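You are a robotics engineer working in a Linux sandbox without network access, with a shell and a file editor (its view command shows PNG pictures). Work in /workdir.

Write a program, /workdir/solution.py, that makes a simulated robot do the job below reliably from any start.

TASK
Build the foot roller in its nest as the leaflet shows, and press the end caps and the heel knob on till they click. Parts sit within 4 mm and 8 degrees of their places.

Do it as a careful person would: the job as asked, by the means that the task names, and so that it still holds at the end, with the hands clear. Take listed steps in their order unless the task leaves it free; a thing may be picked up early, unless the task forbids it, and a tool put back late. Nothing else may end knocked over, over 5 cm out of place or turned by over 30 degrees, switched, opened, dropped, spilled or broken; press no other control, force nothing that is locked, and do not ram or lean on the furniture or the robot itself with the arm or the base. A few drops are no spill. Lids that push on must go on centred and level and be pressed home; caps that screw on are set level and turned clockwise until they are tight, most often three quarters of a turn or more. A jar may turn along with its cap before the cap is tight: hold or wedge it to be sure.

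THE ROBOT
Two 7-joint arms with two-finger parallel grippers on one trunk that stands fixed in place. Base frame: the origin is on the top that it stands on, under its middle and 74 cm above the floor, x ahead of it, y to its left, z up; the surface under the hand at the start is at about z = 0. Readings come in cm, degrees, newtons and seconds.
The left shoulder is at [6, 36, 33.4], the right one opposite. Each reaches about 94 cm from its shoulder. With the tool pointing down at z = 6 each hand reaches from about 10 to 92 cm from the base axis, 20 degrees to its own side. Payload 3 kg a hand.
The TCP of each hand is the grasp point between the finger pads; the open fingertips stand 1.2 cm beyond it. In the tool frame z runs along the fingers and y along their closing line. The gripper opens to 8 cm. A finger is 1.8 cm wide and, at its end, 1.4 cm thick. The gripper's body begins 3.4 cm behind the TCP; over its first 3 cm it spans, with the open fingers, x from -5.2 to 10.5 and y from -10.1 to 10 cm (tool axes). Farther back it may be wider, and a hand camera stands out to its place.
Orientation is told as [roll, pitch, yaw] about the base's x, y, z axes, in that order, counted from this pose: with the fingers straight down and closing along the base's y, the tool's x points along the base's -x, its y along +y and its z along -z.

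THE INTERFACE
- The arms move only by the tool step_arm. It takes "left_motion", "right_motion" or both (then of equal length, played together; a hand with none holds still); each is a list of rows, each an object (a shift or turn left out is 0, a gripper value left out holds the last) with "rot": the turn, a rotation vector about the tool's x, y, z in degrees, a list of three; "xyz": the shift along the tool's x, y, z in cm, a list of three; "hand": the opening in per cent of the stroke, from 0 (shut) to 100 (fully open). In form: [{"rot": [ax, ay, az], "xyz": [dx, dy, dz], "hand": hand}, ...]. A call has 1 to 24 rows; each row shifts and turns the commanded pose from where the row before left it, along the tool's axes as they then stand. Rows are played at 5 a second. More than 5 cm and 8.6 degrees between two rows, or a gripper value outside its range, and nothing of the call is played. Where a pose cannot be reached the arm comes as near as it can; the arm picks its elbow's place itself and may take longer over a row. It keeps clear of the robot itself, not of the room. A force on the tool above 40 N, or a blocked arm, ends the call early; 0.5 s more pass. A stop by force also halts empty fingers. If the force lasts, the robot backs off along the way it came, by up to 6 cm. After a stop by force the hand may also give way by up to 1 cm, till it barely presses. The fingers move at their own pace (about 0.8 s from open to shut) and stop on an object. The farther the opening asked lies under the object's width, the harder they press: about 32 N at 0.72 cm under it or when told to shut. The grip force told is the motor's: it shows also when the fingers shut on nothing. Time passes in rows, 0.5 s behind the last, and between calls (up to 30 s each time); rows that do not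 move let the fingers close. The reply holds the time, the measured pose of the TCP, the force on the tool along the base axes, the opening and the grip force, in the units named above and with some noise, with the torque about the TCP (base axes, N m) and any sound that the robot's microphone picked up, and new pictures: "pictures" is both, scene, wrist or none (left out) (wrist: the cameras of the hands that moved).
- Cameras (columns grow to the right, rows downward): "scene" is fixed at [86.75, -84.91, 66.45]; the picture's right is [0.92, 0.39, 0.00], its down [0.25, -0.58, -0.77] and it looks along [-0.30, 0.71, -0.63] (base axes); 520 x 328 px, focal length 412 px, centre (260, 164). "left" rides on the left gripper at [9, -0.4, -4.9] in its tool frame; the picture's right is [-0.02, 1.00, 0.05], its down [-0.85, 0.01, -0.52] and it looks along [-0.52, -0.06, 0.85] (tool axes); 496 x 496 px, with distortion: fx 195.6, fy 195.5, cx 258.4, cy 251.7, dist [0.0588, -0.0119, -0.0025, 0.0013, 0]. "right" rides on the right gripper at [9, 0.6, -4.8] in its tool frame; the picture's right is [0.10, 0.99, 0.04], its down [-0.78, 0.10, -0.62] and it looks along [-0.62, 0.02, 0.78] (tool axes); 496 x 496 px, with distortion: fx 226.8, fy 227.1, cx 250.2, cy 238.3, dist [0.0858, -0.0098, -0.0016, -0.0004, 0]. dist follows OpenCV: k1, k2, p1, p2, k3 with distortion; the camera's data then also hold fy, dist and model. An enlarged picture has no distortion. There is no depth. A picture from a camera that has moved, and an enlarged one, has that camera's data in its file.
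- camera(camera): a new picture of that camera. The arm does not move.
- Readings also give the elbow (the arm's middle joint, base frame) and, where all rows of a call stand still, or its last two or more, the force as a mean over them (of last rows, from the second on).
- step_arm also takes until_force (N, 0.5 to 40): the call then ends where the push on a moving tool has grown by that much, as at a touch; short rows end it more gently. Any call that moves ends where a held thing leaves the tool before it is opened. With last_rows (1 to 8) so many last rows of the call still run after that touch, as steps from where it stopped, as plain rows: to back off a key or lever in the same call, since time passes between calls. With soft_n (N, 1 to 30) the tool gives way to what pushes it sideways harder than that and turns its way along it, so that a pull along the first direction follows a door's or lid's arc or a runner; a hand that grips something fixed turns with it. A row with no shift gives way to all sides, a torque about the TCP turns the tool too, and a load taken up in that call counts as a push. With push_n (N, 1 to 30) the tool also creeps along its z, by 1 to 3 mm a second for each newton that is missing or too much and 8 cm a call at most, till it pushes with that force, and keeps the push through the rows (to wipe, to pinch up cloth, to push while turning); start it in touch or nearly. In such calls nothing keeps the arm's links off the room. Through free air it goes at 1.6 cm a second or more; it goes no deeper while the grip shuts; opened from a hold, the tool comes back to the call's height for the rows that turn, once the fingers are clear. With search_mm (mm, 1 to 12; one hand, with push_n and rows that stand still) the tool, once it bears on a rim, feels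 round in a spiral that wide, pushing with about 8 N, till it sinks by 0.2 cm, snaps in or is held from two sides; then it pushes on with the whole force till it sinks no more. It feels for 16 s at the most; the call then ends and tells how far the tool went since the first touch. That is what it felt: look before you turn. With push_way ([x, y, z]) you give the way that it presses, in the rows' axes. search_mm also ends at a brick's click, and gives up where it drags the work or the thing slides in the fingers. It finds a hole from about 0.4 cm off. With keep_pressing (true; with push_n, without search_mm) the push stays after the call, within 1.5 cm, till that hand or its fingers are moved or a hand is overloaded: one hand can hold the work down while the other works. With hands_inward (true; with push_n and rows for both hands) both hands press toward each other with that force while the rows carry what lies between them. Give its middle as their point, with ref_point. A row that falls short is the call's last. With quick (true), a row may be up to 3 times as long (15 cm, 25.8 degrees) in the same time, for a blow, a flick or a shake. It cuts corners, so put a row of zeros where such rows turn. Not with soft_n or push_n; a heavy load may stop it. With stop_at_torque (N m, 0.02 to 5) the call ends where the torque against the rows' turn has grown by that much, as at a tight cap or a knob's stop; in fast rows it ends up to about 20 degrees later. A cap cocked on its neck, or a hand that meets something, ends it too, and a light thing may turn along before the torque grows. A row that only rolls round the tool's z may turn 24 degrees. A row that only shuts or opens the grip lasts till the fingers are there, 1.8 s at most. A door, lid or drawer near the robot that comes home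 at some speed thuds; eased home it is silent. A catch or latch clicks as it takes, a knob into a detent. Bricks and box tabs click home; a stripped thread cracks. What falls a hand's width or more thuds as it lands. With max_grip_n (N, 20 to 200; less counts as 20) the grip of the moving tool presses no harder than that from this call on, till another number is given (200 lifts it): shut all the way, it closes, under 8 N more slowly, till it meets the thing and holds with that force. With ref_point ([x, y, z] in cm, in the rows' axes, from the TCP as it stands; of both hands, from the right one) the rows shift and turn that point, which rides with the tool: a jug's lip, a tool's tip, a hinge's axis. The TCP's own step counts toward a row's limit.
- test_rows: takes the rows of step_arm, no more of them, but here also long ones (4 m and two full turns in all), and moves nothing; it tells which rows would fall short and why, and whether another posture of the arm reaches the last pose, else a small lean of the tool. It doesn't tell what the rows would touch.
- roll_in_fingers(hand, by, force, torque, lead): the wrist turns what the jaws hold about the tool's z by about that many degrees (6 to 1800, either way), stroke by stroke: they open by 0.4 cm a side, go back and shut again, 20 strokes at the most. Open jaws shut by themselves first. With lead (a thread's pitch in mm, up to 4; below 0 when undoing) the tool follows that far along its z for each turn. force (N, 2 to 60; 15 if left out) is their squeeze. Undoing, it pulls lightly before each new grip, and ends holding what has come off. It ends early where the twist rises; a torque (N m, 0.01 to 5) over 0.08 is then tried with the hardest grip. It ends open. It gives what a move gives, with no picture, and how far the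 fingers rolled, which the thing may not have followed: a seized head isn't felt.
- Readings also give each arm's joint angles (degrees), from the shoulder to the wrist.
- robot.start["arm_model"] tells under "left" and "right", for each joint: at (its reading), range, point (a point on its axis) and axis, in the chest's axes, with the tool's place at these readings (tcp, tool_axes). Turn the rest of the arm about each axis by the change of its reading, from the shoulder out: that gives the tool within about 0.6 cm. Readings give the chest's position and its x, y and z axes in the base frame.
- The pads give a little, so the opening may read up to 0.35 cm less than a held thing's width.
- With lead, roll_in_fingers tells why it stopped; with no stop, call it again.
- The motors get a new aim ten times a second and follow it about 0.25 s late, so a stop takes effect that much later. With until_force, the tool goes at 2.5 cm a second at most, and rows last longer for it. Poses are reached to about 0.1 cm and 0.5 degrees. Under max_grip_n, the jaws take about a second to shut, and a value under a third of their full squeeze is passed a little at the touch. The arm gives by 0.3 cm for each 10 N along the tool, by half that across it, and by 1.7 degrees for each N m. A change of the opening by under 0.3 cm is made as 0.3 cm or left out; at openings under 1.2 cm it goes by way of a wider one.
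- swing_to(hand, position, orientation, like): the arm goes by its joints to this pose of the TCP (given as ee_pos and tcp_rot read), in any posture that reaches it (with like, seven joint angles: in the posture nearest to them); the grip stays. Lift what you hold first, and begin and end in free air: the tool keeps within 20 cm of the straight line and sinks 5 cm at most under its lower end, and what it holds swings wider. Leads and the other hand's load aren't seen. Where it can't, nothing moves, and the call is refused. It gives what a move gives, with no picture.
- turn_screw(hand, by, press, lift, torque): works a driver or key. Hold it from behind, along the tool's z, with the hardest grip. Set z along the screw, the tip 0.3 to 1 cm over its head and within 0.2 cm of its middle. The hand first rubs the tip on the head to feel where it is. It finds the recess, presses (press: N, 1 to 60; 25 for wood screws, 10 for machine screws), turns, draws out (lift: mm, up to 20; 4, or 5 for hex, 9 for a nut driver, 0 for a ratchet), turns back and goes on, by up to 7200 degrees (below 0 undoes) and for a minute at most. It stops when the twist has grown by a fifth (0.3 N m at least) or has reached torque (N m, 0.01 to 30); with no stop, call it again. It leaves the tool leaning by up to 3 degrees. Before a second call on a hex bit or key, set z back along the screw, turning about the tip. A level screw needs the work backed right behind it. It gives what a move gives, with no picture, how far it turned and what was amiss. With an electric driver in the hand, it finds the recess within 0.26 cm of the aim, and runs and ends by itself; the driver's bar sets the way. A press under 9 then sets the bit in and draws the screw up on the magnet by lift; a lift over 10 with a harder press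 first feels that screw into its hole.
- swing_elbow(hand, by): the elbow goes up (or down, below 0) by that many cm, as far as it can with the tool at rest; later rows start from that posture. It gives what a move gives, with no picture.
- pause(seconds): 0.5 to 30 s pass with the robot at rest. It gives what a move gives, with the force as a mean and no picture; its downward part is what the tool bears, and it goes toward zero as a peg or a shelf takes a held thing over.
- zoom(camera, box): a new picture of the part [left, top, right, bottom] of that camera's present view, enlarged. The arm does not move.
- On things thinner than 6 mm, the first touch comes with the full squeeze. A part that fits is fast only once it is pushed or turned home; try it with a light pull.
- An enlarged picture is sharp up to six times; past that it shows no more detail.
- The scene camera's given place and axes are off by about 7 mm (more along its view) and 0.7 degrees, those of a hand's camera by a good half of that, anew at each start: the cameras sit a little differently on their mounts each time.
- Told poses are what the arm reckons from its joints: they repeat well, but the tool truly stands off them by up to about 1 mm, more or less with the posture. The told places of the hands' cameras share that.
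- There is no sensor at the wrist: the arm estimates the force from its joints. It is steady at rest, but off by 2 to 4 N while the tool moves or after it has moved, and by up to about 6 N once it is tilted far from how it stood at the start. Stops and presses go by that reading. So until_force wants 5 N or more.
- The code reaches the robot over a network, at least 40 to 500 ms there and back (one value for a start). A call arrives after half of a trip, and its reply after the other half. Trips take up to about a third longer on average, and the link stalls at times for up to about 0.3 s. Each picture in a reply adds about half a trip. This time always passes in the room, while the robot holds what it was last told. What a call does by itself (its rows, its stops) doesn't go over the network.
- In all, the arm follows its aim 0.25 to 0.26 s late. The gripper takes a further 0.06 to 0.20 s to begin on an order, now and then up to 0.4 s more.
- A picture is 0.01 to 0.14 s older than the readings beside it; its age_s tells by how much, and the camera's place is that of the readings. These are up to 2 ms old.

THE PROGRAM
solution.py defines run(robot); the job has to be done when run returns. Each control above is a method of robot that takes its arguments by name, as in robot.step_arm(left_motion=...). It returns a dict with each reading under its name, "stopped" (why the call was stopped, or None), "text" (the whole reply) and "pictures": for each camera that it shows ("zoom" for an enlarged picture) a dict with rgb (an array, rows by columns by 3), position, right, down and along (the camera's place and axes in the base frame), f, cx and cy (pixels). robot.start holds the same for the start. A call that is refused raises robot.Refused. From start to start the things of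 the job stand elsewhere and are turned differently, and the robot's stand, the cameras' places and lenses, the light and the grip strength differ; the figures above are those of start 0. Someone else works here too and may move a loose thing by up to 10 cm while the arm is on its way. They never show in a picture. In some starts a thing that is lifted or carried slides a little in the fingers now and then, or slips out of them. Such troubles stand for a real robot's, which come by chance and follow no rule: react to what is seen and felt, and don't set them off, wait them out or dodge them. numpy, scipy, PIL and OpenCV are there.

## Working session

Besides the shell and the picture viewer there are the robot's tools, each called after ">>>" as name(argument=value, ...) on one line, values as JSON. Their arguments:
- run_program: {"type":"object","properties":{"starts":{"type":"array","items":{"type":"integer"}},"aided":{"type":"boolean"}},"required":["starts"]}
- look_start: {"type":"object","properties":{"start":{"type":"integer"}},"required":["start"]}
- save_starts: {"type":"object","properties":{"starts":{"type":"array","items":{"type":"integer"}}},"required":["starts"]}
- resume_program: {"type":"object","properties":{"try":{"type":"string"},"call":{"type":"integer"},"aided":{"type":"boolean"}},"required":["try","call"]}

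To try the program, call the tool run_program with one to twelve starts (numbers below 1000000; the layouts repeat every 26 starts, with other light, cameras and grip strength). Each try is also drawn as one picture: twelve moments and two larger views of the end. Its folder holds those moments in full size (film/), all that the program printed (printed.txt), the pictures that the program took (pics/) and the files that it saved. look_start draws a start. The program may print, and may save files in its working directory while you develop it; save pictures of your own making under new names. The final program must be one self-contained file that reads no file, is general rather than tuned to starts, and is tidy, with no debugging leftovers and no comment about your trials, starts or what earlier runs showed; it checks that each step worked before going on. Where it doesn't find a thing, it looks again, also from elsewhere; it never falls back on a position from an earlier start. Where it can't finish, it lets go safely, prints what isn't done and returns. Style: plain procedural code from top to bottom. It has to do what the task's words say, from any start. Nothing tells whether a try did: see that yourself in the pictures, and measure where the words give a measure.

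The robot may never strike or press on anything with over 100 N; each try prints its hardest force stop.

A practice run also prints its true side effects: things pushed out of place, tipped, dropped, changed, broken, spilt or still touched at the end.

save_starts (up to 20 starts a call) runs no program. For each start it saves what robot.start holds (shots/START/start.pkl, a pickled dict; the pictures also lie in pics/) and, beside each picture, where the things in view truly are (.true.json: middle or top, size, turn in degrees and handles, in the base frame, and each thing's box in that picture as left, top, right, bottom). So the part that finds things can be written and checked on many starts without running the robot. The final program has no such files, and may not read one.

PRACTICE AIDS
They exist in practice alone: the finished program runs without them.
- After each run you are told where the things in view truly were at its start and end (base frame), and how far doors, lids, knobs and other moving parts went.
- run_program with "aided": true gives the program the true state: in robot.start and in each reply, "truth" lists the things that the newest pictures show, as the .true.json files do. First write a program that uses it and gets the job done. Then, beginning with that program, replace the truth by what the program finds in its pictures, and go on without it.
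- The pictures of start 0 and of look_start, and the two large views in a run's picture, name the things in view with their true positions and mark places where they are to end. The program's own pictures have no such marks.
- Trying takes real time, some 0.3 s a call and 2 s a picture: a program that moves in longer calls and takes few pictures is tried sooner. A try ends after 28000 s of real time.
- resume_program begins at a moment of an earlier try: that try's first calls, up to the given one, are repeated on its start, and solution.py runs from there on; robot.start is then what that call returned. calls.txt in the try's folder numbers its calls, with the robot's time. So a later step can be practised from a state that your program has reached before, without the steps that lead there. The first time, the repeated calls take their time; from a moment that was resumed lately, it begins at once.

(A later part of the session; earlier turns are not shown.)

```bash
cd /workdir && cat src/3_frame.py src/4_parts.py
```

```text
def line_marks(a, b, count):
    """Points along an edge, each with the edge's direction."""
    points = np.linspace(a, b, count)
    return np.c_[points, np.tile(unit(points[1] - points[0]), (count, 1))]


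def frame_marks():
    marks = [line_marks((x, -5, 1.017), (x, 5, 1.017), 10) for x in (-14.21, 9.068)]
    for side in (-1, 1):
        marks.append(line_marks((-6, side * WALL_OUT, 0), (4.5, side * WALL_OUT, 0), 8))
        for y in (side * WALL_IN, side * WALL_OUT):
            marks += [line_marks((-7.5, y, WALL_TOP), (7.5, y, WALL_TOP), 16),
                      line_marks((-13.4, y, WALL_LOW), (-10.4, y, WALL_LOW), 5),
                      line_marks((-9.57, y, 2.665), (-8.8, y, 3.542), 3),
                      line_marks((9.084, y, 0.8), (9.084, y, 2.8), 3),
                      line_marks((-14.269, y, 0.5), (-14.269, y, 1.5), 2)]
        for x, (dx, z) in product(ROWS, ((0.756, 1.017), (1.653, 1.923))):
            marks.append(line_marks((x + side * dx, -4.5, z), (x + side * dx, 4.5, z), 6))
    ring = np.array([turn(Z, degrees)[:, :2].T.ravel() for degrees in range(0, 360, 20)])
    marks += [np.c_[SOCKET + radius * ring[:, :3], ring[:, 3:]] for radius in (0.605, 1.525)]
    return np.vstack(marks)


def pad_marks(view):
    """The outer and the lower edge of the black pads of the hand that took the picture."""
    place, axes, width = view["hands"][view["camera"]]
    y = width / 2
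    marks = np.vstack([line_marks((0.87, side * (y + y0), z0), (0.87, side * (y + y1), z1), 3)
                       for side in (-1, 1) for y0, z0, y1, z1 in ((0.96, -0.3, 0.96, 0.6), (0.3, 1, 0.75, 1))])
    return place + marks[:, :3] @ axes.T, marks[:, 3:] @ axes.T


def marks_in_sight(view):
    marks = frame_marks()
    marks = marks[unhidden(marks[:, :3], to_work(view["place"]), FRAME_BOXES)]
    points = to_base(marks[:, :3])
    clear = in_sight(view, points)
    for part in PARTS + [carried(load, *view["hands"][hand][:2]) for hand, load in HELD.items()]:
        miss = norm(np.cross(unit(points - view["place"]), part["centre"] - view["place"]))
        clear &= miss > 0.7 * width_of(part["kind"])
    return points[clear], marks[clear, 3:] @ WORK["axes"].T


def with_normals(view, points, ways):
    pixels = project(view, points)
    return pixels, unit(project(view, points + 0.01 * ways) - pixels)[:, ::-1] * [1, -1]


def contrast(slope):
    grey = slope.mean(-1)
    return np.hypot(grey, 2 * norm(slope - grey[..., None]))


def match_edges(view, points, ways, span):
    """For each point, the nearest strong edge within span: which have one, where, and its normal."""
    pixels, normals = with_normals(view, points, ways)
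    far = max(2.0, span * view["f"] / np.median(norm(points - view["place"])))
    steps = np.arange(-far - 2, far + 2, 0.25)
    lines = pixels[:, None] + steps[:, None] * normals[:, None]
    beside = (normals[:, ::-1] * [1.5, -1.5])[:, None]
    colours = np.mean([sample(view["rgb"], lines + i * beside) for i in (-1, 0, 1)], 0)
    strength = contrast(4 * gaussian_filter1d(colours, 3.2, axis=1, order=1))
    peaks = (strength >= np.roll(strength, 1, 1)) & (strength > np.roll(strength, -1, 1))
    score = strength * peaks * np.exp(-(steps / far) ** 2) * (abs(steps) < far + 1)
    return (score.max(1) > 2) & in_picture(view, pixels), lines[np.arange(len(lines)), score.argmax(1)], normals


def moved_frame(points, change):
    """Frame points after a shift, a turn and a change of scale."""
    return WORK["origin"] + change[:3] + (1 + change[4]) * (points - WORK["origin"]) @ turn(Z, change[3]).T


def seek_frame(view):
    """The change of the frame's pose, within some centimetres, that best lays its edges on the picture."""
    points, ways = marks_in_sight(view)
    _, normals = with_normals(view, points, ways)
    sight = WORK["origin"] - view["place"]
    blur = 0.1 * view["f"] / norm(sight)
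    image = np.log(view["rgb"] + np.float32(20))
    down, right = [gaussian_filter(image, (1.2, 1.2, 0), order=order) for order in ((1, 0, 0), (0, 1, 0))]
    maps = np.array([gaussian_filter(np.tanh(25 * contrast(np.cos(t) * right + np.sin(t) * down)), blur)
                     for t in np.arange(8) * np.pi / 8])
    maps -= np.roll(maps, 4, 0)
    facing = np.round(np.arctan2(normals[:, 1], normals[:, 0]) * 8 / np.pi).astype(int) % 8
    shifts = np.array(list(product(np.arange(-4.5, 4.6, 0.25), np.arange(-4.5, 4.6, 0.25), [0])))
    found = []
    for yaw, depth in product(np.arange(-4.5, 5, 1.5), np.arange(-0.1, 0.11, 0.04)):
        change = np.r_[depth * sight, yaw, 0]
        pixels = project(view, moved_frame(points, change) + shifts[:, None])
        pixels = pixels.round().astype(int).clip(0, len(image) - 1)
        score = maps[facing, pixels[..., 1], pixels[..., 0]].mean(1)
        found.append((score.max(), change + np.r_[shifts[score.argmax()], 0, 0]))
    return max(found, key=lambda fit: fit[0])[1]


def robust_fit(residuals, start, doubt, tolerance, weights):
    """Values that make the residuals small, outliers aside, and that stay near 0 within their doubt."""
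    values, free = np.array(start, float), np.flatnonzero(doubt)
    pull = 1 / np.array(doubt, float)[free] ** 2
    for _ in range(3):
        miss = residuals(values)
        slopes = np.array([(residuals(values + nudge) - miss) / 1e-4 for nudge in 1e-4 * np.eye(len(values))[free]])
        step = np.zeros(len(free))
        for _ in range(6):
            rest = miss + step @ slopes
            trust = weights / (1 + (rest / max(tolerance, 1.5 * np.median(abs(rest)))) ** 2)
            step -= np.linalg.solve((slopes * trust) @ slopes.T + np.diag(pull),
                                    (slopes * trust) @ rest + pull * (values[free] + step))
        values[free] += step
    return values


def fit_frame(views, doubt, spans, seek=False, eyes=False):
    """Fits the frame's pose and scale to its edges; with eyes, also the errors of the hands' cameras.

    Returns the share of the edges that the pictures show where they then should be.
    """
    share = 0.0
    for span in spans:
        matches = []
        for view in views:
            view = corrected(view, EYE[view["camera"]]["error"])
            points, ways = marks_in_sight(view)
            if len(points) < 25:
                continue
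            guess = moved_frame(points, seek_frame(view)) if seek else points
            matches.append((view, True, points, *match_edges(view, guess, ways, span)))
            if eyes and not seek:
                points, ways = pad_marks(view)
                matches.append((view, False, points, *match_edges(view, points, ways, span)))
        if not matches:
            return 0.0

        def residuals(change):
            errors, out = dict(zip(HANDS, change[5:].reshape(2, 6))), []
            for view, on_frame, points, _, pixels, normals in matches:
                view = corrected(view, EYE[view["camera"]]["error"] + errors[view["camera"]])
                miss = project(view, moved_frame(points, change) if on_frame else points) - pixels
                out.append((miss * normals).sum(1) * (20 if on_frame else 10) / view["f"])
            return np.concatenate(out)

        weights = np.concatenate([found * (50 if on_frame else 2000) for _, on_frame, _, found, _, _ in matches])
        change = robust_fit(residuals, np.zeros(17), [*doubt] + [0.5 * eyes] * 12, span / 3, weights)
        share = np.mean((abs(residuals(change)) < 0.1) & (weights > 0))
        WORK.update(origin=WORK["origin"] + change[:3], axes=turn(Z, change[3]) @ WORK["axes"],
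                    scale=WORK["scale"] * (1 + change[4]))
        for hand, error in zip(HANDS, change[5:].reshape(2, 6)):
            EYE[hand]["error"] = EYE[hand]["error"] + error
        seek = False
    return share


# ---------------------------------------------------------------- finding the parts

def raw_tints(view):
    image = np.log(cv2.GaussianBlur(view["rgb"], (0, 0), 0.7) + np.float32(6))
    return image @ np.array([[1, 0, 0], [-1, 1, 1], [0, -1, 0]], np.float32)


def note_board_colour(views):
    bare = to_base([(x, y, 0) for x in range(-18, 11) for y in range(-35, 38) if abs(y) > 10])
    for hand in HANDS:
        samples = [sample(raw_tints(view), project(view, bare))[in_sight(view, bare)]
                   for view in views if view["camera"] == hand]
        EYE[hand]["board"] = np.median(np.vstack(samples), 0).astype(np.float32)


def tints(view):
    """Each pixel's red over green, green over blue and brightness, counted from the board's colour."""
    if "tints" not in view:
        view["tints"] = raw_tints(view) - EYE[view["camera"]]["board"]
    return view["tints"]


def likeness(tint, kind):
    """How much pixels look like a kind of part: near 1 on the part, near 0 on the lit board."""
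    red, _, light = np.moveaxis(tint, -1, 0)
    return -1.5 * red - 0.5 if kind in ("teal", "knob") else 1.5 * red.clip(0) - 0.5 * light.clip(-2, 0.3)


def in_frame(x, y):
    return abs(y) < WALL_IN and -14.2 < x < 9.1


def ground_at(x, y):
    if in_frame(x, y):
        return 1.017
    return 0.0 if -19.8 < x < 11 and -35.8 < y < 38.8 else TABLE_Z


def resting(kind, x, y, heading, dip=None):
    """A part that rests at a place, its axis dipping as it does by itself unless dip is given."""
    racked = kind == "axle" and -18.5 < x < -8 and 10 < y < 30
    if dip is None:
        dip = 0.0 if racked else {"knob": 14.0, "axle": 2.4}.get(kind, 0.0)
    along, radius = np.vstack(SHAPES[kind]).T
    height = (along * np.sin(np.radians(dip)) + radius * np.cos(np.radians(dip))).max()
    return {"kind": kind, "centre": to_base([x, y, ground_at(x, y) + height + (0.2 if racked else 0.04)]),
            "axis": WORK["axes"] @ turn(Z, heading) @ turn(Y, dip) @ X}


def outline(view, part):
    """For each piece of a part: points on its outline as the view shows it, and their outward normals."""
    circle, rims = circle_round(part["axis"]), []
    for piece in pieces(part["kind"]):
        cloud = np.vstack([part["centre"] + along * part["axis"] + radius * circle for along, radius in piece])
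        pixels = project(view, cloud)
        hull = cv2.convexHull(pixels.astype(np.float32), returnPoints=False).ravel()
        hull = np.r_[hull, hull[0]]
        sides = np.diff(pixels[hull], axis=0)
        way = np.r_[0, np.cumsum(norm(sides))]
        stops = (np.arange(64) + 0.5) * way[-1] / 64
        points = np.array([np.interp(stops, way, values) for values in cloud[hull].T]).T
        rims.append((points, project(view, points), unit(sides)[np.searchsorted(way, stops) - 1, ::-1] * [1, -1]))
    shown = []
    for points, pixels, normals in rims:
        keep = in_sight(view, points)
        for other, edge, outward in rims:
            if other is not points:
                keep &= ((pixels[:, None] - edge) * outward).sum(-1).max(1) > 1
        shown.append((points[keep], normals[keep]))
    return shown


def match_outline(view, points, normals, span, radius):
    """Where, across an outline, the colours inside it give way to those outside, and how plainly."""
    pixels = project(view, points)
    zoom = view["f"] / ((points - view["place"]) @ view["axes"][:, 2])
    span = max(span, 2 / zoom.mean())
    steps = np.linspace(-2, 2, 49) * span
    lines = pixels[:, None] + (zoom[:, None] * steps)[..., None] * normals[:, None]
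    tint = sample(tints(view), lines)
    cells = tuple(np.moveaxis((tint - np.median(tint, (0, 1))) / [0.05, 0.12, 0.2] + 16, -1, 0).clip(0, 31).astype(int))
    counts = []
    for members in ((steps < 0) & (steps > -1.6 * radius), steps > 0):
        count = np.zeros((32, 32, 32), np.float32)
        np.add.at(count, cells, members / members.sum())
        counts.append(gaussian_filter(count, 0.8, truncate=2.5)[cells] + 1e-4)
    inside = counts[0] / (counts[0] + counts[1])
    fall = -gaussian_filter1d(inside, 4, axis=1, order=1, mode="nearest") * 10
    nudge = max(1.0, 0.06 * zoom.mean()) * normals[:, None]
    sharp = norm((sample(tints(view), lines + nudge) - sample(tints(view), lines - nudge)) * [2, 0.5, 1])
    best = (fall * (0.3 + np.tanh(sharp / 0.5)) * np.exp(-0.5 * (steps / span) ** 2)).argmax(1)
    plain = (fall / 0.6).clip(0, 1) * np.tanh(sharp / 0.25)
    each = np.arange(len(points))
    return lines[each, best], zoom, plain[each, best]


def edge_strength(view, kind, points, normals, step):
    """From -1 to 1: how sharply a part's colour ends at points, going along their normals."""
    nudge = normals * max(1.0, step * view["f"] / np.mean((points - view["place"]) @ view["axes"][:, 2]))
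    inner, outer = [likeness(sample(tints(view), project(view, points) + d), kind) for d in (-nudge, nudge)]
    return np.tanh((inner - outer) / 0.25)


def bore_darkness(view, part):
    """Which end of the part the camera faces, and how much darker its middle is than the rest of it."""
    end = np.sign((view["place"] - part["centre"]) @ part["axis"])
    middle = part["centre"] + end * pieces(part["kind"])[0][-1, 0] * part["axis"]
    inner, outer = [sample(tints(view), project(view, middle + radius * circle_round(part["axis"])))[:, 2]
                    for radius in (0.2, 0.68)]
    return end, np.percentile(outer, 30) - np.percentile(inner, 30)


def skin(view, part):
    """The tints of a patch on the side of a part that faces the camera, its rows along the axis."""
    kind = part["kind"]
    _, across, front = basis(part["axis"], view["place"] - part["centre"]).T
    round_, along = np.linspace(-0.7, 0.7, 30)[:, None], np.linspace(-0.1 if kind in ("cap", "axle") else -0.7, 0.7, 30)
    patch = along[:, None, None] * part["axis"] + np.sin(round_) * across + np.cos(round_) * front
    return sample(tints(view), project(view, part["centre"] + (0.25 if kind == "knob" else 0.48) * width_of(kind) * patch))


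def shows(view, part):
    """Whether a fitted roller or knob is there: the teal ones by their colour, the brown ones by their ribs."""
    tint = skin(view, part)
    if part["kind"] != "brown":
        return np.median(likeness(tint, part["kind"])) > 0.3
    light = tint[..., 2].mean(1)
    ribs = abs(np.fft.rfft((light - light.mean()) * np.hanning(len(light))))[4]
    return ribs > 0.5 and np.median(likeness(tint, "teal")) < 0.3


def surface_score(view, part):
    """How well the colour, its edge, the ribs or flutes and, on a cap, the bore agree with the part's pose."""
    kind, tint = part["kind"], skin(view, part)
    points, normals = outline(view, part)[0]
    if len(points) < 12:
        return 0.0
    rims = part["centre"] + np.array([0.92, 0.98, 1.04])[:, None, None] * (points - part["centre"])
    score = np.clip(edge_strength(view, kind, rims, normals, 0.07).max(0).mean() / 0.75, 0, 1)
    inside = sample(tints(view), project(view, (points + part["centre"]) / 2))
    score *= np.clip(np.median(likeness(inside, kind)) / 0.3, 0, 1)
    if kind not in ("knob", "axle"):
        ribs, flutes = [np.diff(tint[..., 2].mean(axis)).var() + 1e-5 for axis in (1, 0)]
        grain = 0.6 + 0.4 * (ribs if kind == "brown" else flutes) / (ribs + flutes)
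        if kind == "brown":
            grain *= 0.5 + 0.5 * np.tanh(ribs / 0.002)
        score *= grain ** min(1, view["f"] / norm(part["centre"] - view["place"]) / 14)
    if kind == "cap" and abs(unit(view["place"] - part["centre"]) @ part["axis"]) > 0.4:
        end, darkness = bore_darkness(view, part)
        score *= 0.85 + 0.15 * end * np.tanh(8 * (darkness - 0.3))
    return score


def shifted(part, axes, change):
    return dict(part, centre=part["centre"] + axes @ change[:3], axis=turn(axes @ change[3:]) @ part["axis"])


def fit_part(view, guess, axes, doubt):
    """Fits a part to its outline, within the doubt of three shifts and three turns along axes.

    The result's score, from 0 to 1, tells how well outline and colour agree with the picture.
    """
    change, score = np.zeros(6), 0.0
    for span in (0.4, 0.25, 0.15, 0.12):
        part, matches = shifted(guess, axes, change), []
        for piece, (points, normals) in zip(pieces(part["kind"]), outline(view, part)):
            if len(points) > 5:
                offsets = (points - part["centre"]) @ turn(axes @ change[3:])
                matches.append((offsets, normals, *match_outline(view, points, normals, span, piece[:, 1].max())))
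        if not matches:
            return dict(guess, score=0.0)
        offsets, normals, pixels, zoom, plain = map(np.concatenate, zip(*matches))

        def residuals(values):
            points = guess["centre"] + axes @ values[:3] + offsets @ turn(axes @ values[3:]).T
            return ((project(view, points) - pixels) * normals).sum(1) / zoom

        change = robust_fit(residuals, change, doubt, span / 3, 100 * plain ** 2)
        score = np.mean(plain * np.exp(-(residuals(change) / 0.15) ** 2))
    part = shifted(guess, axes, change)
    return dict(part, score=score * surface_score(view, part))


def fit_resting(view, guess):
    lift, tilt = {"axle": (0.08, 1.5), "knob": (0.15, 5)}.get(guess["kind"], (0.06, 1.5))
    return fit_part(view, guess, np.eye(3), [1, 1, lift, tilt, tilt, 20])


def slide(view, guess, shifts):
    """Of the guess's shifts, the one at which its colour ends most plainly along its outline."""
    points, normals = outline(view, guess)[0]
    if len(points) < 12:
        return dict(guess, score=0.0)
    score = edge_strength(view, guess["kind"], points + shifts[:, None], normals, 0.14).mean(1)
    return dict(guess, centre=guess["centre"] + shifts[score.argmax()], score=score.max())


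def shaft_from(view, head):
    """Which way a level steel shaft leads from a head, and how much of it shows."""
    ways = np.array([turn(Z, degrees) @ X for degrees in range(360)])
    points = head + ways[:, None] * np.linspace(1.8, 15.5, 28)[:, None] * WORK["scale"]
    across = unit(np.cross(ways[:, None], points - view["place"]))
    left, middle, right = [sample(tints(view), project(view, points + d * across))[..., :2] for d in (-0.8, 0, 0.8)]
    differs = np.minimum(norm(middle - left), norm(middle - right))
    seen = in_sight(view, points)
    steel = (differs / 0.12).clip(0, 1) * (-middle.sum(-1) / 0.12).clip(0, 1) * seen
    strength = gaussian_filter1d(steel.sum(1) / (seen.sum(1) + 4), 0.7, mode="wrap")
    return ways[strength.argmax()], strength.max()


def disc_at(view, centres, radius):
    """The centre of a steel disc whose upper half borders on the frame's wood, and how much less warm it is."""
    ring = circle_round(unit(centres.mean(0) - view["place"]))
    ring = radius * WORK["scale"] * ring[ring[:, 2] > -0.3]
    core, inner, outer, beyond = [sample(tints(view), project(view, centres[:, None] + size * ring)) @ [1, 1, 0]
                                  for size in (0.3, 0.8, 1.2, 1.5)]
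    plain = (beyond - core).min(1) * in_sight(view, centres)
    best = (np.tanh(4 * (outer - inner)).mean(1) + np.tanh(10 * plain)).argmax()
    return centres[best], plain[best]


def find_near(view, kind, x, y):
    """The part of this kind that best explains the picture within 1.5 cm of a place."""
    shifts = np.array(list(product(np.arange(-1.5, 1.6, 0.15), np.arange(-1.5, 1.6, 0.15), [0])))
    shape = "cap" if kind == "axle" else kind
    headings = range(0, 180 if kind in COLOURS else 360, 12 if kind == "knob" else 30)
    guesses = [resting(shape, x, y, heading) for heading in headings]
    if kind != "knob" or np.hypot(x - HOLDER[0], y - HOLDER[1]) < 2:
        guesses += [resting(shape, x, y, 0, dip) for dip in (90, -90)[:1 + (kind == "cap")]]
    guesses = sorted((slide(view, guess, shifts) for guess in guesses), key=lambda part: -part["score"])
    if kind == "axle":
        way, strength = shaft_from(view, guesses[0]["centre"])
        guess = slide(view, resting(kind, *to_work(guesses[0]["centre"])[:2], heading_of(way)), shifts / 3)
        return fit_resting(view, guess) if strength > 0.4 else dict(guess, score=0.0)
    fits = []
    for guess in guesses[:31 if kind == "knob" else 5]:
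        x, y, _ = to_work(guess["centre"])
        fits.append(fit_resting(view, resting(kind, x, y, heading_of(guess["axis"]), 90 - angle(guess["axis"], -Z))))
    return max(fits, key=lambda part: part["score"] - (0.15 if kind in COLOURS else 0.04) * abs(part["axis"][2]))


def known(view, part):
    """Whether what looks like a new part is the knob's holder or a part that was seen before."""
    for other in PARTS:
        apart = other["centre"] - part["centre"]
        if other.get("fitted"):
            apart = np.cross(apart, unit(part["centre"] - view["place"]))
        if norm(apart) < 0.35 * (width_of(part["kind"]) + width_of(other["kind"])):
            return True
    return part["kind"] != "knob" and norm((to_work(part["centre"]) - HOLDER)[:2]) < 2


def find_parts(view, kinds, middle, size):
    """Replaces what is known of the loose parts within size of middle by what the view shows."""
    def within(part):
        rim = part["centre"] + 0.8 * circle_round(Z)
        return (abs(to_work(part["centre"])[:2] - middle) < size).all() and in_sight(view, rim).all()

    PARTS[:] = [part for part in PARTS if part.get("fitted") or part["kind"] not in kinds or not within(part)]
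    xs, ys = [np.arange(at - half - 3, at + half + 3, 0.2) for at, half in zip(middle, size)]
    points = to_base(np.dstack(np.meshgrid(xs, ys, [1.4], indexing="ij")))
    tint = sample(tints(view), project(view, points))
    seen = in_sight(view, points) & (xs < 14)[:, None] & (leaflet_gap(points + Z) > 0)
    for kind in kinds:
        like, cells = likeness(tint, kind).clip(0, 1.5), width_of(kind) / 0.2
        blob = gaussian_filter(like, cells / 4) - gaussian_filter(like, cells * 0.8)
        peaks = np.argwhere((blob == cv2.dilate(blob, np.ones((9, 9)))) & (blob > 0.12) & seen)
        peaks = sorted(peaks, key=lambda peak: -blob[tuple(peak)])[:14]
        for part in sorted((find_near(view, kind, xs[i], ys[j]) for i, j in peaks), key=lambda part: -part["score"]):
            surplus = sum(other["kind"] == kind and misses(other) < GIVE_UP for other in PARTS) >= COUNT[kind]
            if part["score"] > SURE + 0.25 * surplus and within(part) and not known(view, part):
                PARTS.append(part)
```

```bash
cd /workdir && cat src/5_handle.py
```

```text
# ---------------------------------------------------------------- looking round

def forget(part):
    PARTS[:] = [other for other in PARTS if other is not part]


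def loose(*kinds):
    return [part for part in PARTS if part["kind"] in kinds and not part.get("fitted")]


def misses(part):
    return sum(norm(place - part["centre"]) < 1.2 for place, _ in MISSED)


def frame_ball():
    return np.array([[*to_base([-2.5, 0, 2]), 16]])


def look_at(robot, hand, target, headings, distances, balls=None, leans=LEANS):
    """A picture of the target from an empty hand that goes there for it, or None."""
    q = lookout(hand, target, headings, leans, distances)
    if q is None or not travel(robot, hand, q):
        return None
    if opening(hand) < 7.5:
        set_jaws(robot, hand, 8)
    return snap(robot, hand, balls)


def measure_frame(robot):
    """Finds the frame and the leaflet, and calibrates both hand cameras on the frame."""
    overview = [as_view(picture, camera) for camera, picture in robot.start["pictures"].items()]
    for v in overview: keep(v, "start") #D
    for _ in range(3):
        find_board(overview)
        find_leaflet(overview)
        views = [look_at(robot, hand, to_base([-2.5, 0, 2]), [30 + 60 * i], [21], frame_ball(), LEANS[i % 4:] + LEANS)
                 for hand in HANDS for i in range(6)]
        share = fit_frame(list(filter(None, views)), [3, 3, 1, 3, 0.04], (0.5, 0.35, 0.25, 0.2, 0.15), True, True)
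        log("frame", share, len(list(filter(None, views))), WORK["origin"], -heading_of(X), WORK["scale"] * 100, EYE["left"]["error"], EYE["right"]["error"]) #D
        if share > 0.7:
            note_board_colour(list(filter(None, views)) + overview)
            return True
        for hand in HANDS:
            overview += filter(None, [look_at(robot, hand, WORK["origin"], range(0, 360, 60), [40, 30])])
            park(robot, hand)
        overview.append(as_view(robot.camera(camera="scene")["pictures"]["scene"], "scene"))
    return False


def survey(robot, kinds, middle, facing=1):
    """Looks for loose parts of these kinds round a place."""
    headings = [facing * heading for heading in (90, 60, 120, 30, -90, -60, -120, 0, 180)]
    for hand in sorted(HANDS, key=lambda hand: -SIDE[hand] * middle[1]):
        view = look_at(robot, hand, to_base([*middle, 1]), headings, [25, 32])
        if view:
            find_parts(view, kinds, middle, (18, 14))
            keep(view, "survey", kinds=kinds, middle=middle); log("survey", hand, kinds, middle, [(k, len(loose(k))) for k in kinds]) #D
            return


def search(robot, kind, near):
    """Looks over the board and the table round it, outward from near, till all parts of this kind are seen."""
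    places = [(x, y) for x in (-4, -26) for y in range(-54, 55, 18) if x > -20 or abs(y) > 30]
    places = [tuple(near)] + sorted(places, key=lambda place: norm(np.subtract(place, near)))
    for middle, facing in product(places, (1, -1)):
        survey(robot, (kind,), middle, facing)
        if sum(part["kind"] == kind and misses(part) < GIVE_UP for part in PARTS) >= COUNT[kind]:
            return


# ---------------------------------------------------------------- planning a grip

def aim(load, axes, centre, axis):
    """The tool's pose, turned from axes as little as can be, that lays its load at centre along axis."""
    now = axes @ load["axis"]
    if load["kind"] in COLOURS and now @ axis < 0:
        axis = -axis
    axes = turn(unit(np.cross(now, axis) + 1e-9 * Z), angle(now, axis)) @ axes
    return centre - axes @ load["centre"], axes


def grips(part):
    """Poses of the tool that grip a part and have not failed on it, the plainest first, each with its opening."""
    kind = part["kind"]
    if kind == "axle":
        stands = [(180, 9), (180, 14), (180, 5), (180, 0), (180, -15), (0, 0), (0, -25)]
    elif abs(part["axis"][2]) > 0.7:
        stands = [(spin, lean) for lean in (0, -44, 24) for spin in range(0, 360, 45)]
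    elif kind == "knob":
        stands = [(spin, lean) for spin in (0, 25, -25, 180, 155, -155) for lean in (-44, -34, 0, 20, -18)]
    else:
        stands = [(spin, lean) for spins in ((180, 0), (90, -90)) for lean in (0, 12, -25) for spin in spins]
    failed = [axes for place, axes in MISSED if norm(place - part["centre"]) < 1.2]
    rolls = (0, 6, -6, 12, -12, 22, -22)
    for plays, roll, (spin, lean), shy in product(((1.4, 0.7), (0.25,)), rolls, stands, (0, 0.3)):
        axes = tool_axes(heading_of(part["axis"]) + spin, lean, roll)
        place = part["centre"] - (GRIP_DEPTH[kind] + shy) * axes[:, 2]
        place -= (0.2 if kind in ("axle", "cap") else 0) * part["axis"]
        widths = [width for width in width_of(kind) + plays if clearance(hand_balls("left", place, axes, width)) > 0.08]
        if widths and sum(norm(twist(axes, other)) < 8 for other in failed) < 2:
            yield (place, axes), widths[0]


def delivery(hand, load, goal, slack=0.0):
    """The posture from which a load can be brought along the way that a goal gives, or None."""
    for roll, heading in product((0, 8, -8, 20, -20), goal["headings"]):
        stand = tool_axes(heading, 0, roll)
        place, axes = aim(load, stand, np.zeros(3), WORK["axes"] @ goal["axis"])
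        if norm(twist(stand, axes)) < goal["lean"] + 20 * slack:
            poses = [(place + centre, axes) for centre in to_base(goal["way"])]
            q = reach(hand, poses, width_of(load["kind"]) + 0.6, -slack)
            if q is not None:
                return q
    return None


def approach(hand, grip, width):
    """A plan: the hand, the posture from which it comes down to a grip, the grip and the opening; or None."""
    q = reach(hand, [(grip[0] + HOVER * Z, grip[1]), grip], width)
    return None if q is None else (hand, q, grip, width)


def plan_grip(part, goal):
    """A plan to grip a part so that it can be brought to the goal, or None."""
    plans = (approach(hand, grip, width) for hand in goal["hands"] for grip, width in grips(part)
             if delivery(hand, in_tool(part, *grip), goal) is not None)
    return next(filter(None, plans), None)


def in_the_way(part, goal):
    return norm((to_work(part_balls(part)[:, :3])[:, None] - goal["way"])[..., :2]).min() < 4.5


def plan_relay(part, goal, wanted):
    """How to grip a part and where to lay it down, so that it is out of the goal's way and can be gripped for it."""
    plans = list(filter(None, (approach(hand, *grip) for grip, hand in product(grips(part), HANDS))))
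    for lying, stage in stages(part["kind"]):
        if plans and not in_the_way(lying, goal) and (not wanted or plan_grip(lying, goal)):
            for plan in plans:
                if delivery(plan[0], in_tool(part, *plan[2]), stage) is not None:
                    return plan, stage
    return None, None


def plan_move(part, goal, wanted):
    """How to grip a part, and the stage to lay it on first if it is not wanted or cannot be gripped for the goal."""
    forget(part)
    plan, stage = wanted and plan_grip(part, goal), None
    if not plan:
        plan, stage = plan_relay(part, goal, wanted)
    PARTS.append(part)
    return plan, stage


def next_move(kind, goal):
    """The part to take next, with its plan: one in the goal's way, one of this kind, or one that crowds it."""
    wanted = sorted(loose(kind), key=lambda part: (misses(part) // 2, norm(to_work(part["centre"]) - goal["way"][0])))
    others = [part for part in loose(*COUNT) if misses(part) < GIVE_UP]
    blocking = [part for part in others if in_the_way(part, goal) or in_frame(*to_work(part["centre"])[:2])]
    crowding = [part for first in wanted for part in others
                if part["kind"] != kind and ball_gap(part_balls(part), part_balls(first)) < 4]
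    for part in blocking + wanted + crowding:
        t0 = time.process_time() #D
        plan, stage = plan_move(part, goal, part["kind"] == kind)
        log("fetch", show(part), plan and (plan[0], plan[1].round().astype(int).tolist(), np.round(WORK["axes"].T @ plan[2][1][:, 2], 2).tolist(), round(float(plan[3]), 2)), stage and stage["way"][1], time.process_time() - t0) #D
        if plan:
            return part, plan, stage
    return None, None, None


def stages(kind):
    """Free places on the board to lay a part down: the part as it would lie, and the goal for that."""
    for dip, (x, y), heading in product((None,) if kind == "axle" else (None, 25), STAGES, (90, -90, 60, -60, 180)):
        lying, part = resting(kind, x, y, heading), resting(kind, x, y, heading, dip)
        balls = part_balls(lying)
        if clearance(balls + [0, 0, 1, 0]) > 0 and (abs(to_work(balls[:, :3])[:, :2] + [4, 0]) < [12, 33]).all():
            centre = to_work(part["centre"]) + 0.1 * Z
            yield lying, {"hands": sorted(HANDS, key=lambda hand: -SIDE[hand] * y), "lean": 50,
                          "way": [centre + HOVER * Z, centre], "axis": part["axis"] @ WORK["axes"],
                          "headings": [heading + spin for spin in (180, 0, 90, -90)]}


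# ---------------------------------------------------------------- taking and carrying

def holds(hand):
    """Whether the fingers still have their load; if not, it is noted where it went missing."""
    if hand in HELD and opening(hand) < 0.25 * width_of(HELD[hand]["kind"]):
        WORK["lost"] = HELD[hand]["kind"], to_work(pose(hand)[0])[:2]
        log("   LOST", hand, HELD[hand]["kind"], to_work(pose(hand)[0])) #D
        del HELD[hand]
    return hand in HELD


def load_at(hand):
    return to_work(carried(HELD[hand], *pose(hand))["centre"])


def move_load(robot, hand, point, axis, step=1.0, **options):
    """Moves what the hand holds to a point and lays it along an axis, both in work coordinates."""
    if not holds(hand):
        return False
    place, axes = aim(HELD[hand], ORDERED[hand][1], to_base(point), WORK["axes"] @ axis)
    return glide(robot, hand, place, axes, step, **options)


def rise(robot, hand, height=HOVER):
    glide(robot, hand, pose(hand)[0] + height * Z, step=1.0)


def let_go(robot, hand, fitted=False):
    """Opens the fingers and lifts the hand; tells whether they still had their load."""
    if norm(ORDERED[hand][0] - pose(hand)[0]) > 0.15:
        glide(robot, hand, *pose(hand), step=0.3)
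    had = holds(hand)
    if had:
        PARTS.append(dict(carried(HELD.pop(hand), *pose(hand)), fitted=fitted))
        set_jaws(robot, hand, opening(hand) + 0.8)
        log("  let go", show(PARTS[-1])) #D
    rise(robot, hand)
    return had


def snap_part(robot, hand, part, margin=1.8):
    return snap(robot, hand, part_balls(part) + [0, 0, 0, margin])


def inspect(robot, hand):
    """Measures how the load sits in the fingers, in which it may have slid; of an axle, only its head.

    One picture tells a slight tilt poorly from a shift, so only a plain change is fully believed.
    """
    place, axes = pose(hand)
    kind = HELD[hand]["kind"]
    guess = dict(carried(HELD[hand], place, axes), kind="cap" if kind == "axle" else kind)
    view = snap_part(robot, hand, guess, 1.2)
    true = true_of(robot, dict(guess, kind=kind)) #D
    across = np.cross(axes[:, 1], unit(guess["centre"] - view["place"]))
    nearer = slide(view, guess, np.arange(-1, 1.05, 0.1)[:, None] * across)
    swivel = 4 if kind == "knob" else 0
    starts = [shifted(nearer, basis(guess["axis"], axes[:, 1]), [0, 0, 0, 0, 3 * a, 3 * b])
              for a, b in product({0, -swivel, swivel}, repeat=2)]
    part = max((fit_part(view, start, axes, [0.3, 0.05, 0.3, swivel, 4, swivel]) for start in starts),
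               key=lambda fit: fit["score"])
    free = part #D
    if kind == "axle" or kind != "knob" and angle(part["axis"], guess["axis"]) < 6.5:
        part = fit_part(view, nearer, axes, [0.3, 0.05, 0.3, 0, 0, 0])
    shift = part["centre"] - guess["centre"]
    keep(view, "held", guess=guess, fit=part, true=true); log("   inspect", kind, part["score"], shift @ axes, (57 * (free["axis"] - guess["axis"]) @ axes).round(1), "guess err", err_of(dict(guess, kind=kind), axes), opening(hand)) #D
    if part["score"] > SURE and norm(shift) < 1.5 * part["score"]:
        trust = 1 if kind == "knob" or norm(shift) > 0.35 else 0.5
        HELD[hand] = in_tool(dict(part, kind=kind, centre=guess["centre"] + trust * shift), place, axes)


def look_close(robot, hand, part):
    """Measures a part from close by; tells whether it is still there."""
    x, y, _ = to_work(part["centre"])
    set_jaws(robot, hand, 8)
    view = snap_part(robot, hand, part)
    seen = find_near(view, part["kind"], x, y)
    keep(view, "close", guess=dict(part), fit=seen, true=true_of(robot, part)); log("  close", hand, show(seen), "err", err_of(seen, WORK["axes"])) #D
    if seen["score"] < SURE + (0.1 if misses(part) == 0 else -0.1):
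        forget(part)
        WORK["lost"] = part["kind"], (x, y)
        return False
    part.update(seen)
    return True


def take(robot, hand, part, place, axes, width):
    """Comes down on a part, shuts the fingers and lifts it; tells whether they have it."""
    kind = part["kind"]
    set_jaws(robot, hand, width)
    if glide(robot, hand, place + 3.2 * Z, axes, until_force=10):
        if not glide(robot, hand, place, step=0.4, until_force=10):
            glide(robot, hand, pose(hand)[0] + 0.1 * Z)
    if norm(pose(hand)[0] - place) < 0.55:
        set_jaws(robot, hand, 0)
        log("  grip", opening(hand), width_of(kind), NOW[hand + "_finger_force"], force(hand), pose(hand)[0] - place) #D
        if abs(opening(hand) - width_of(kind)) < 0.2 * width_of(kind):
            forget(part)
            load = HELD[hand] = in_tool(part, *pose(hand))
            load["centre"][1] = 0
            if kind != "knob":
                load["axis"] = unit(load["axis"] * (Y if abs(load["axis"][1]) > 0.7 else X + Z))
        else:
            set_jaws(robot, hand, width)
    else: log("  blocked", (pose(hand)[0] - place) @ WORK["axes"]) #D
    rise(robot, hand)
    return hand in HELD


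def pick(robot, part, hand, q, grip, width):
    """Goes to a part and takes it, if it still lies as the plan supposed; tells whether the hand has it."""
    load = in_tool(part, *grip)
    if travel(robot, hand, q) and look_close(robot, hand, part):
        place, axes = aim(load, grip[1], part["centre"], part["axis"])
        if norm(place - grip[0]) > 0.8 or norm(twist(grip[1], axes)) > 12:
            return False
        if take(robot, hand, part, place, axes, width):
            return True
    MISSED.append((part["centre"], grip[1]))
    return False


def carry(robot, hand, goal):
    """Brings the load to the start of the goal's way and sees how it then sits in the fingers."""
    def posture():
        found = (delivery(hand, HELD[hand], goal, slack) for slack in (0, SLACK))
        return next((q for q in found if q is not None), None)

    q = posture() if holds(hand) else None
    if q is None or not travel(robot, hand, q) or not holds(hand):
        return False
    inspect(robot, hand)
    return holds(hand) and posture() is not None


def set_down(robot, hand, stage=None):
    """Lays the load on the stage or another free place of the board, or at worst on whatever is under it."""
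    if not holds(hand):
        return
    goals = chain([stage] if stage else [], (goal for _, goal in stages(HELD[hand]["kind"])))
    usable = (goal for goal in goals if holds(hand) and delivery(hand, HELD[hand], goal, SLACK) is not None)
    for goal in islice(usable, 4):
        if carry(robot, hand, goal):
            move_load(robot, hand, goal["way"][0], goal["axis"])
            break
    if holds(hand):
        balls = part_balls(carried(HELD[hand], *pose(hand)))
        height = (to_work(balls[:, :3])[:, 2] - balls[:, 3]).min() - ground_at(*load_at(hand)[:2])
        glide(robot, hand, pose(hand)[0] - height * WORK["scale"] * Z, step=0.25, until_force=7)
        let_go(robot, hand)


def fetch(robot, kind, goal):
    """Brings a part of this kind to the start of the goal's way; returns the hand that has it, or None."""
    searched = False
    for _ in range(12):
        if "lost" in WORK:
            search(robot, *WORK.pop("lost"))
        if not searched and all(misses(part) >= GIVE_UP for part in loose(kind)):
            search(robot, kind, STORES[kind])
            searched = True
        part, plan, stage = next_move(kind, goal)
        if not plan:
            return None
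        hand = plan[0]
        if pick(robot, part, *plan) and not stage and carry(robot, hand, goal):
            return hand
        set_down(robot, hand, stage)
    return None
```

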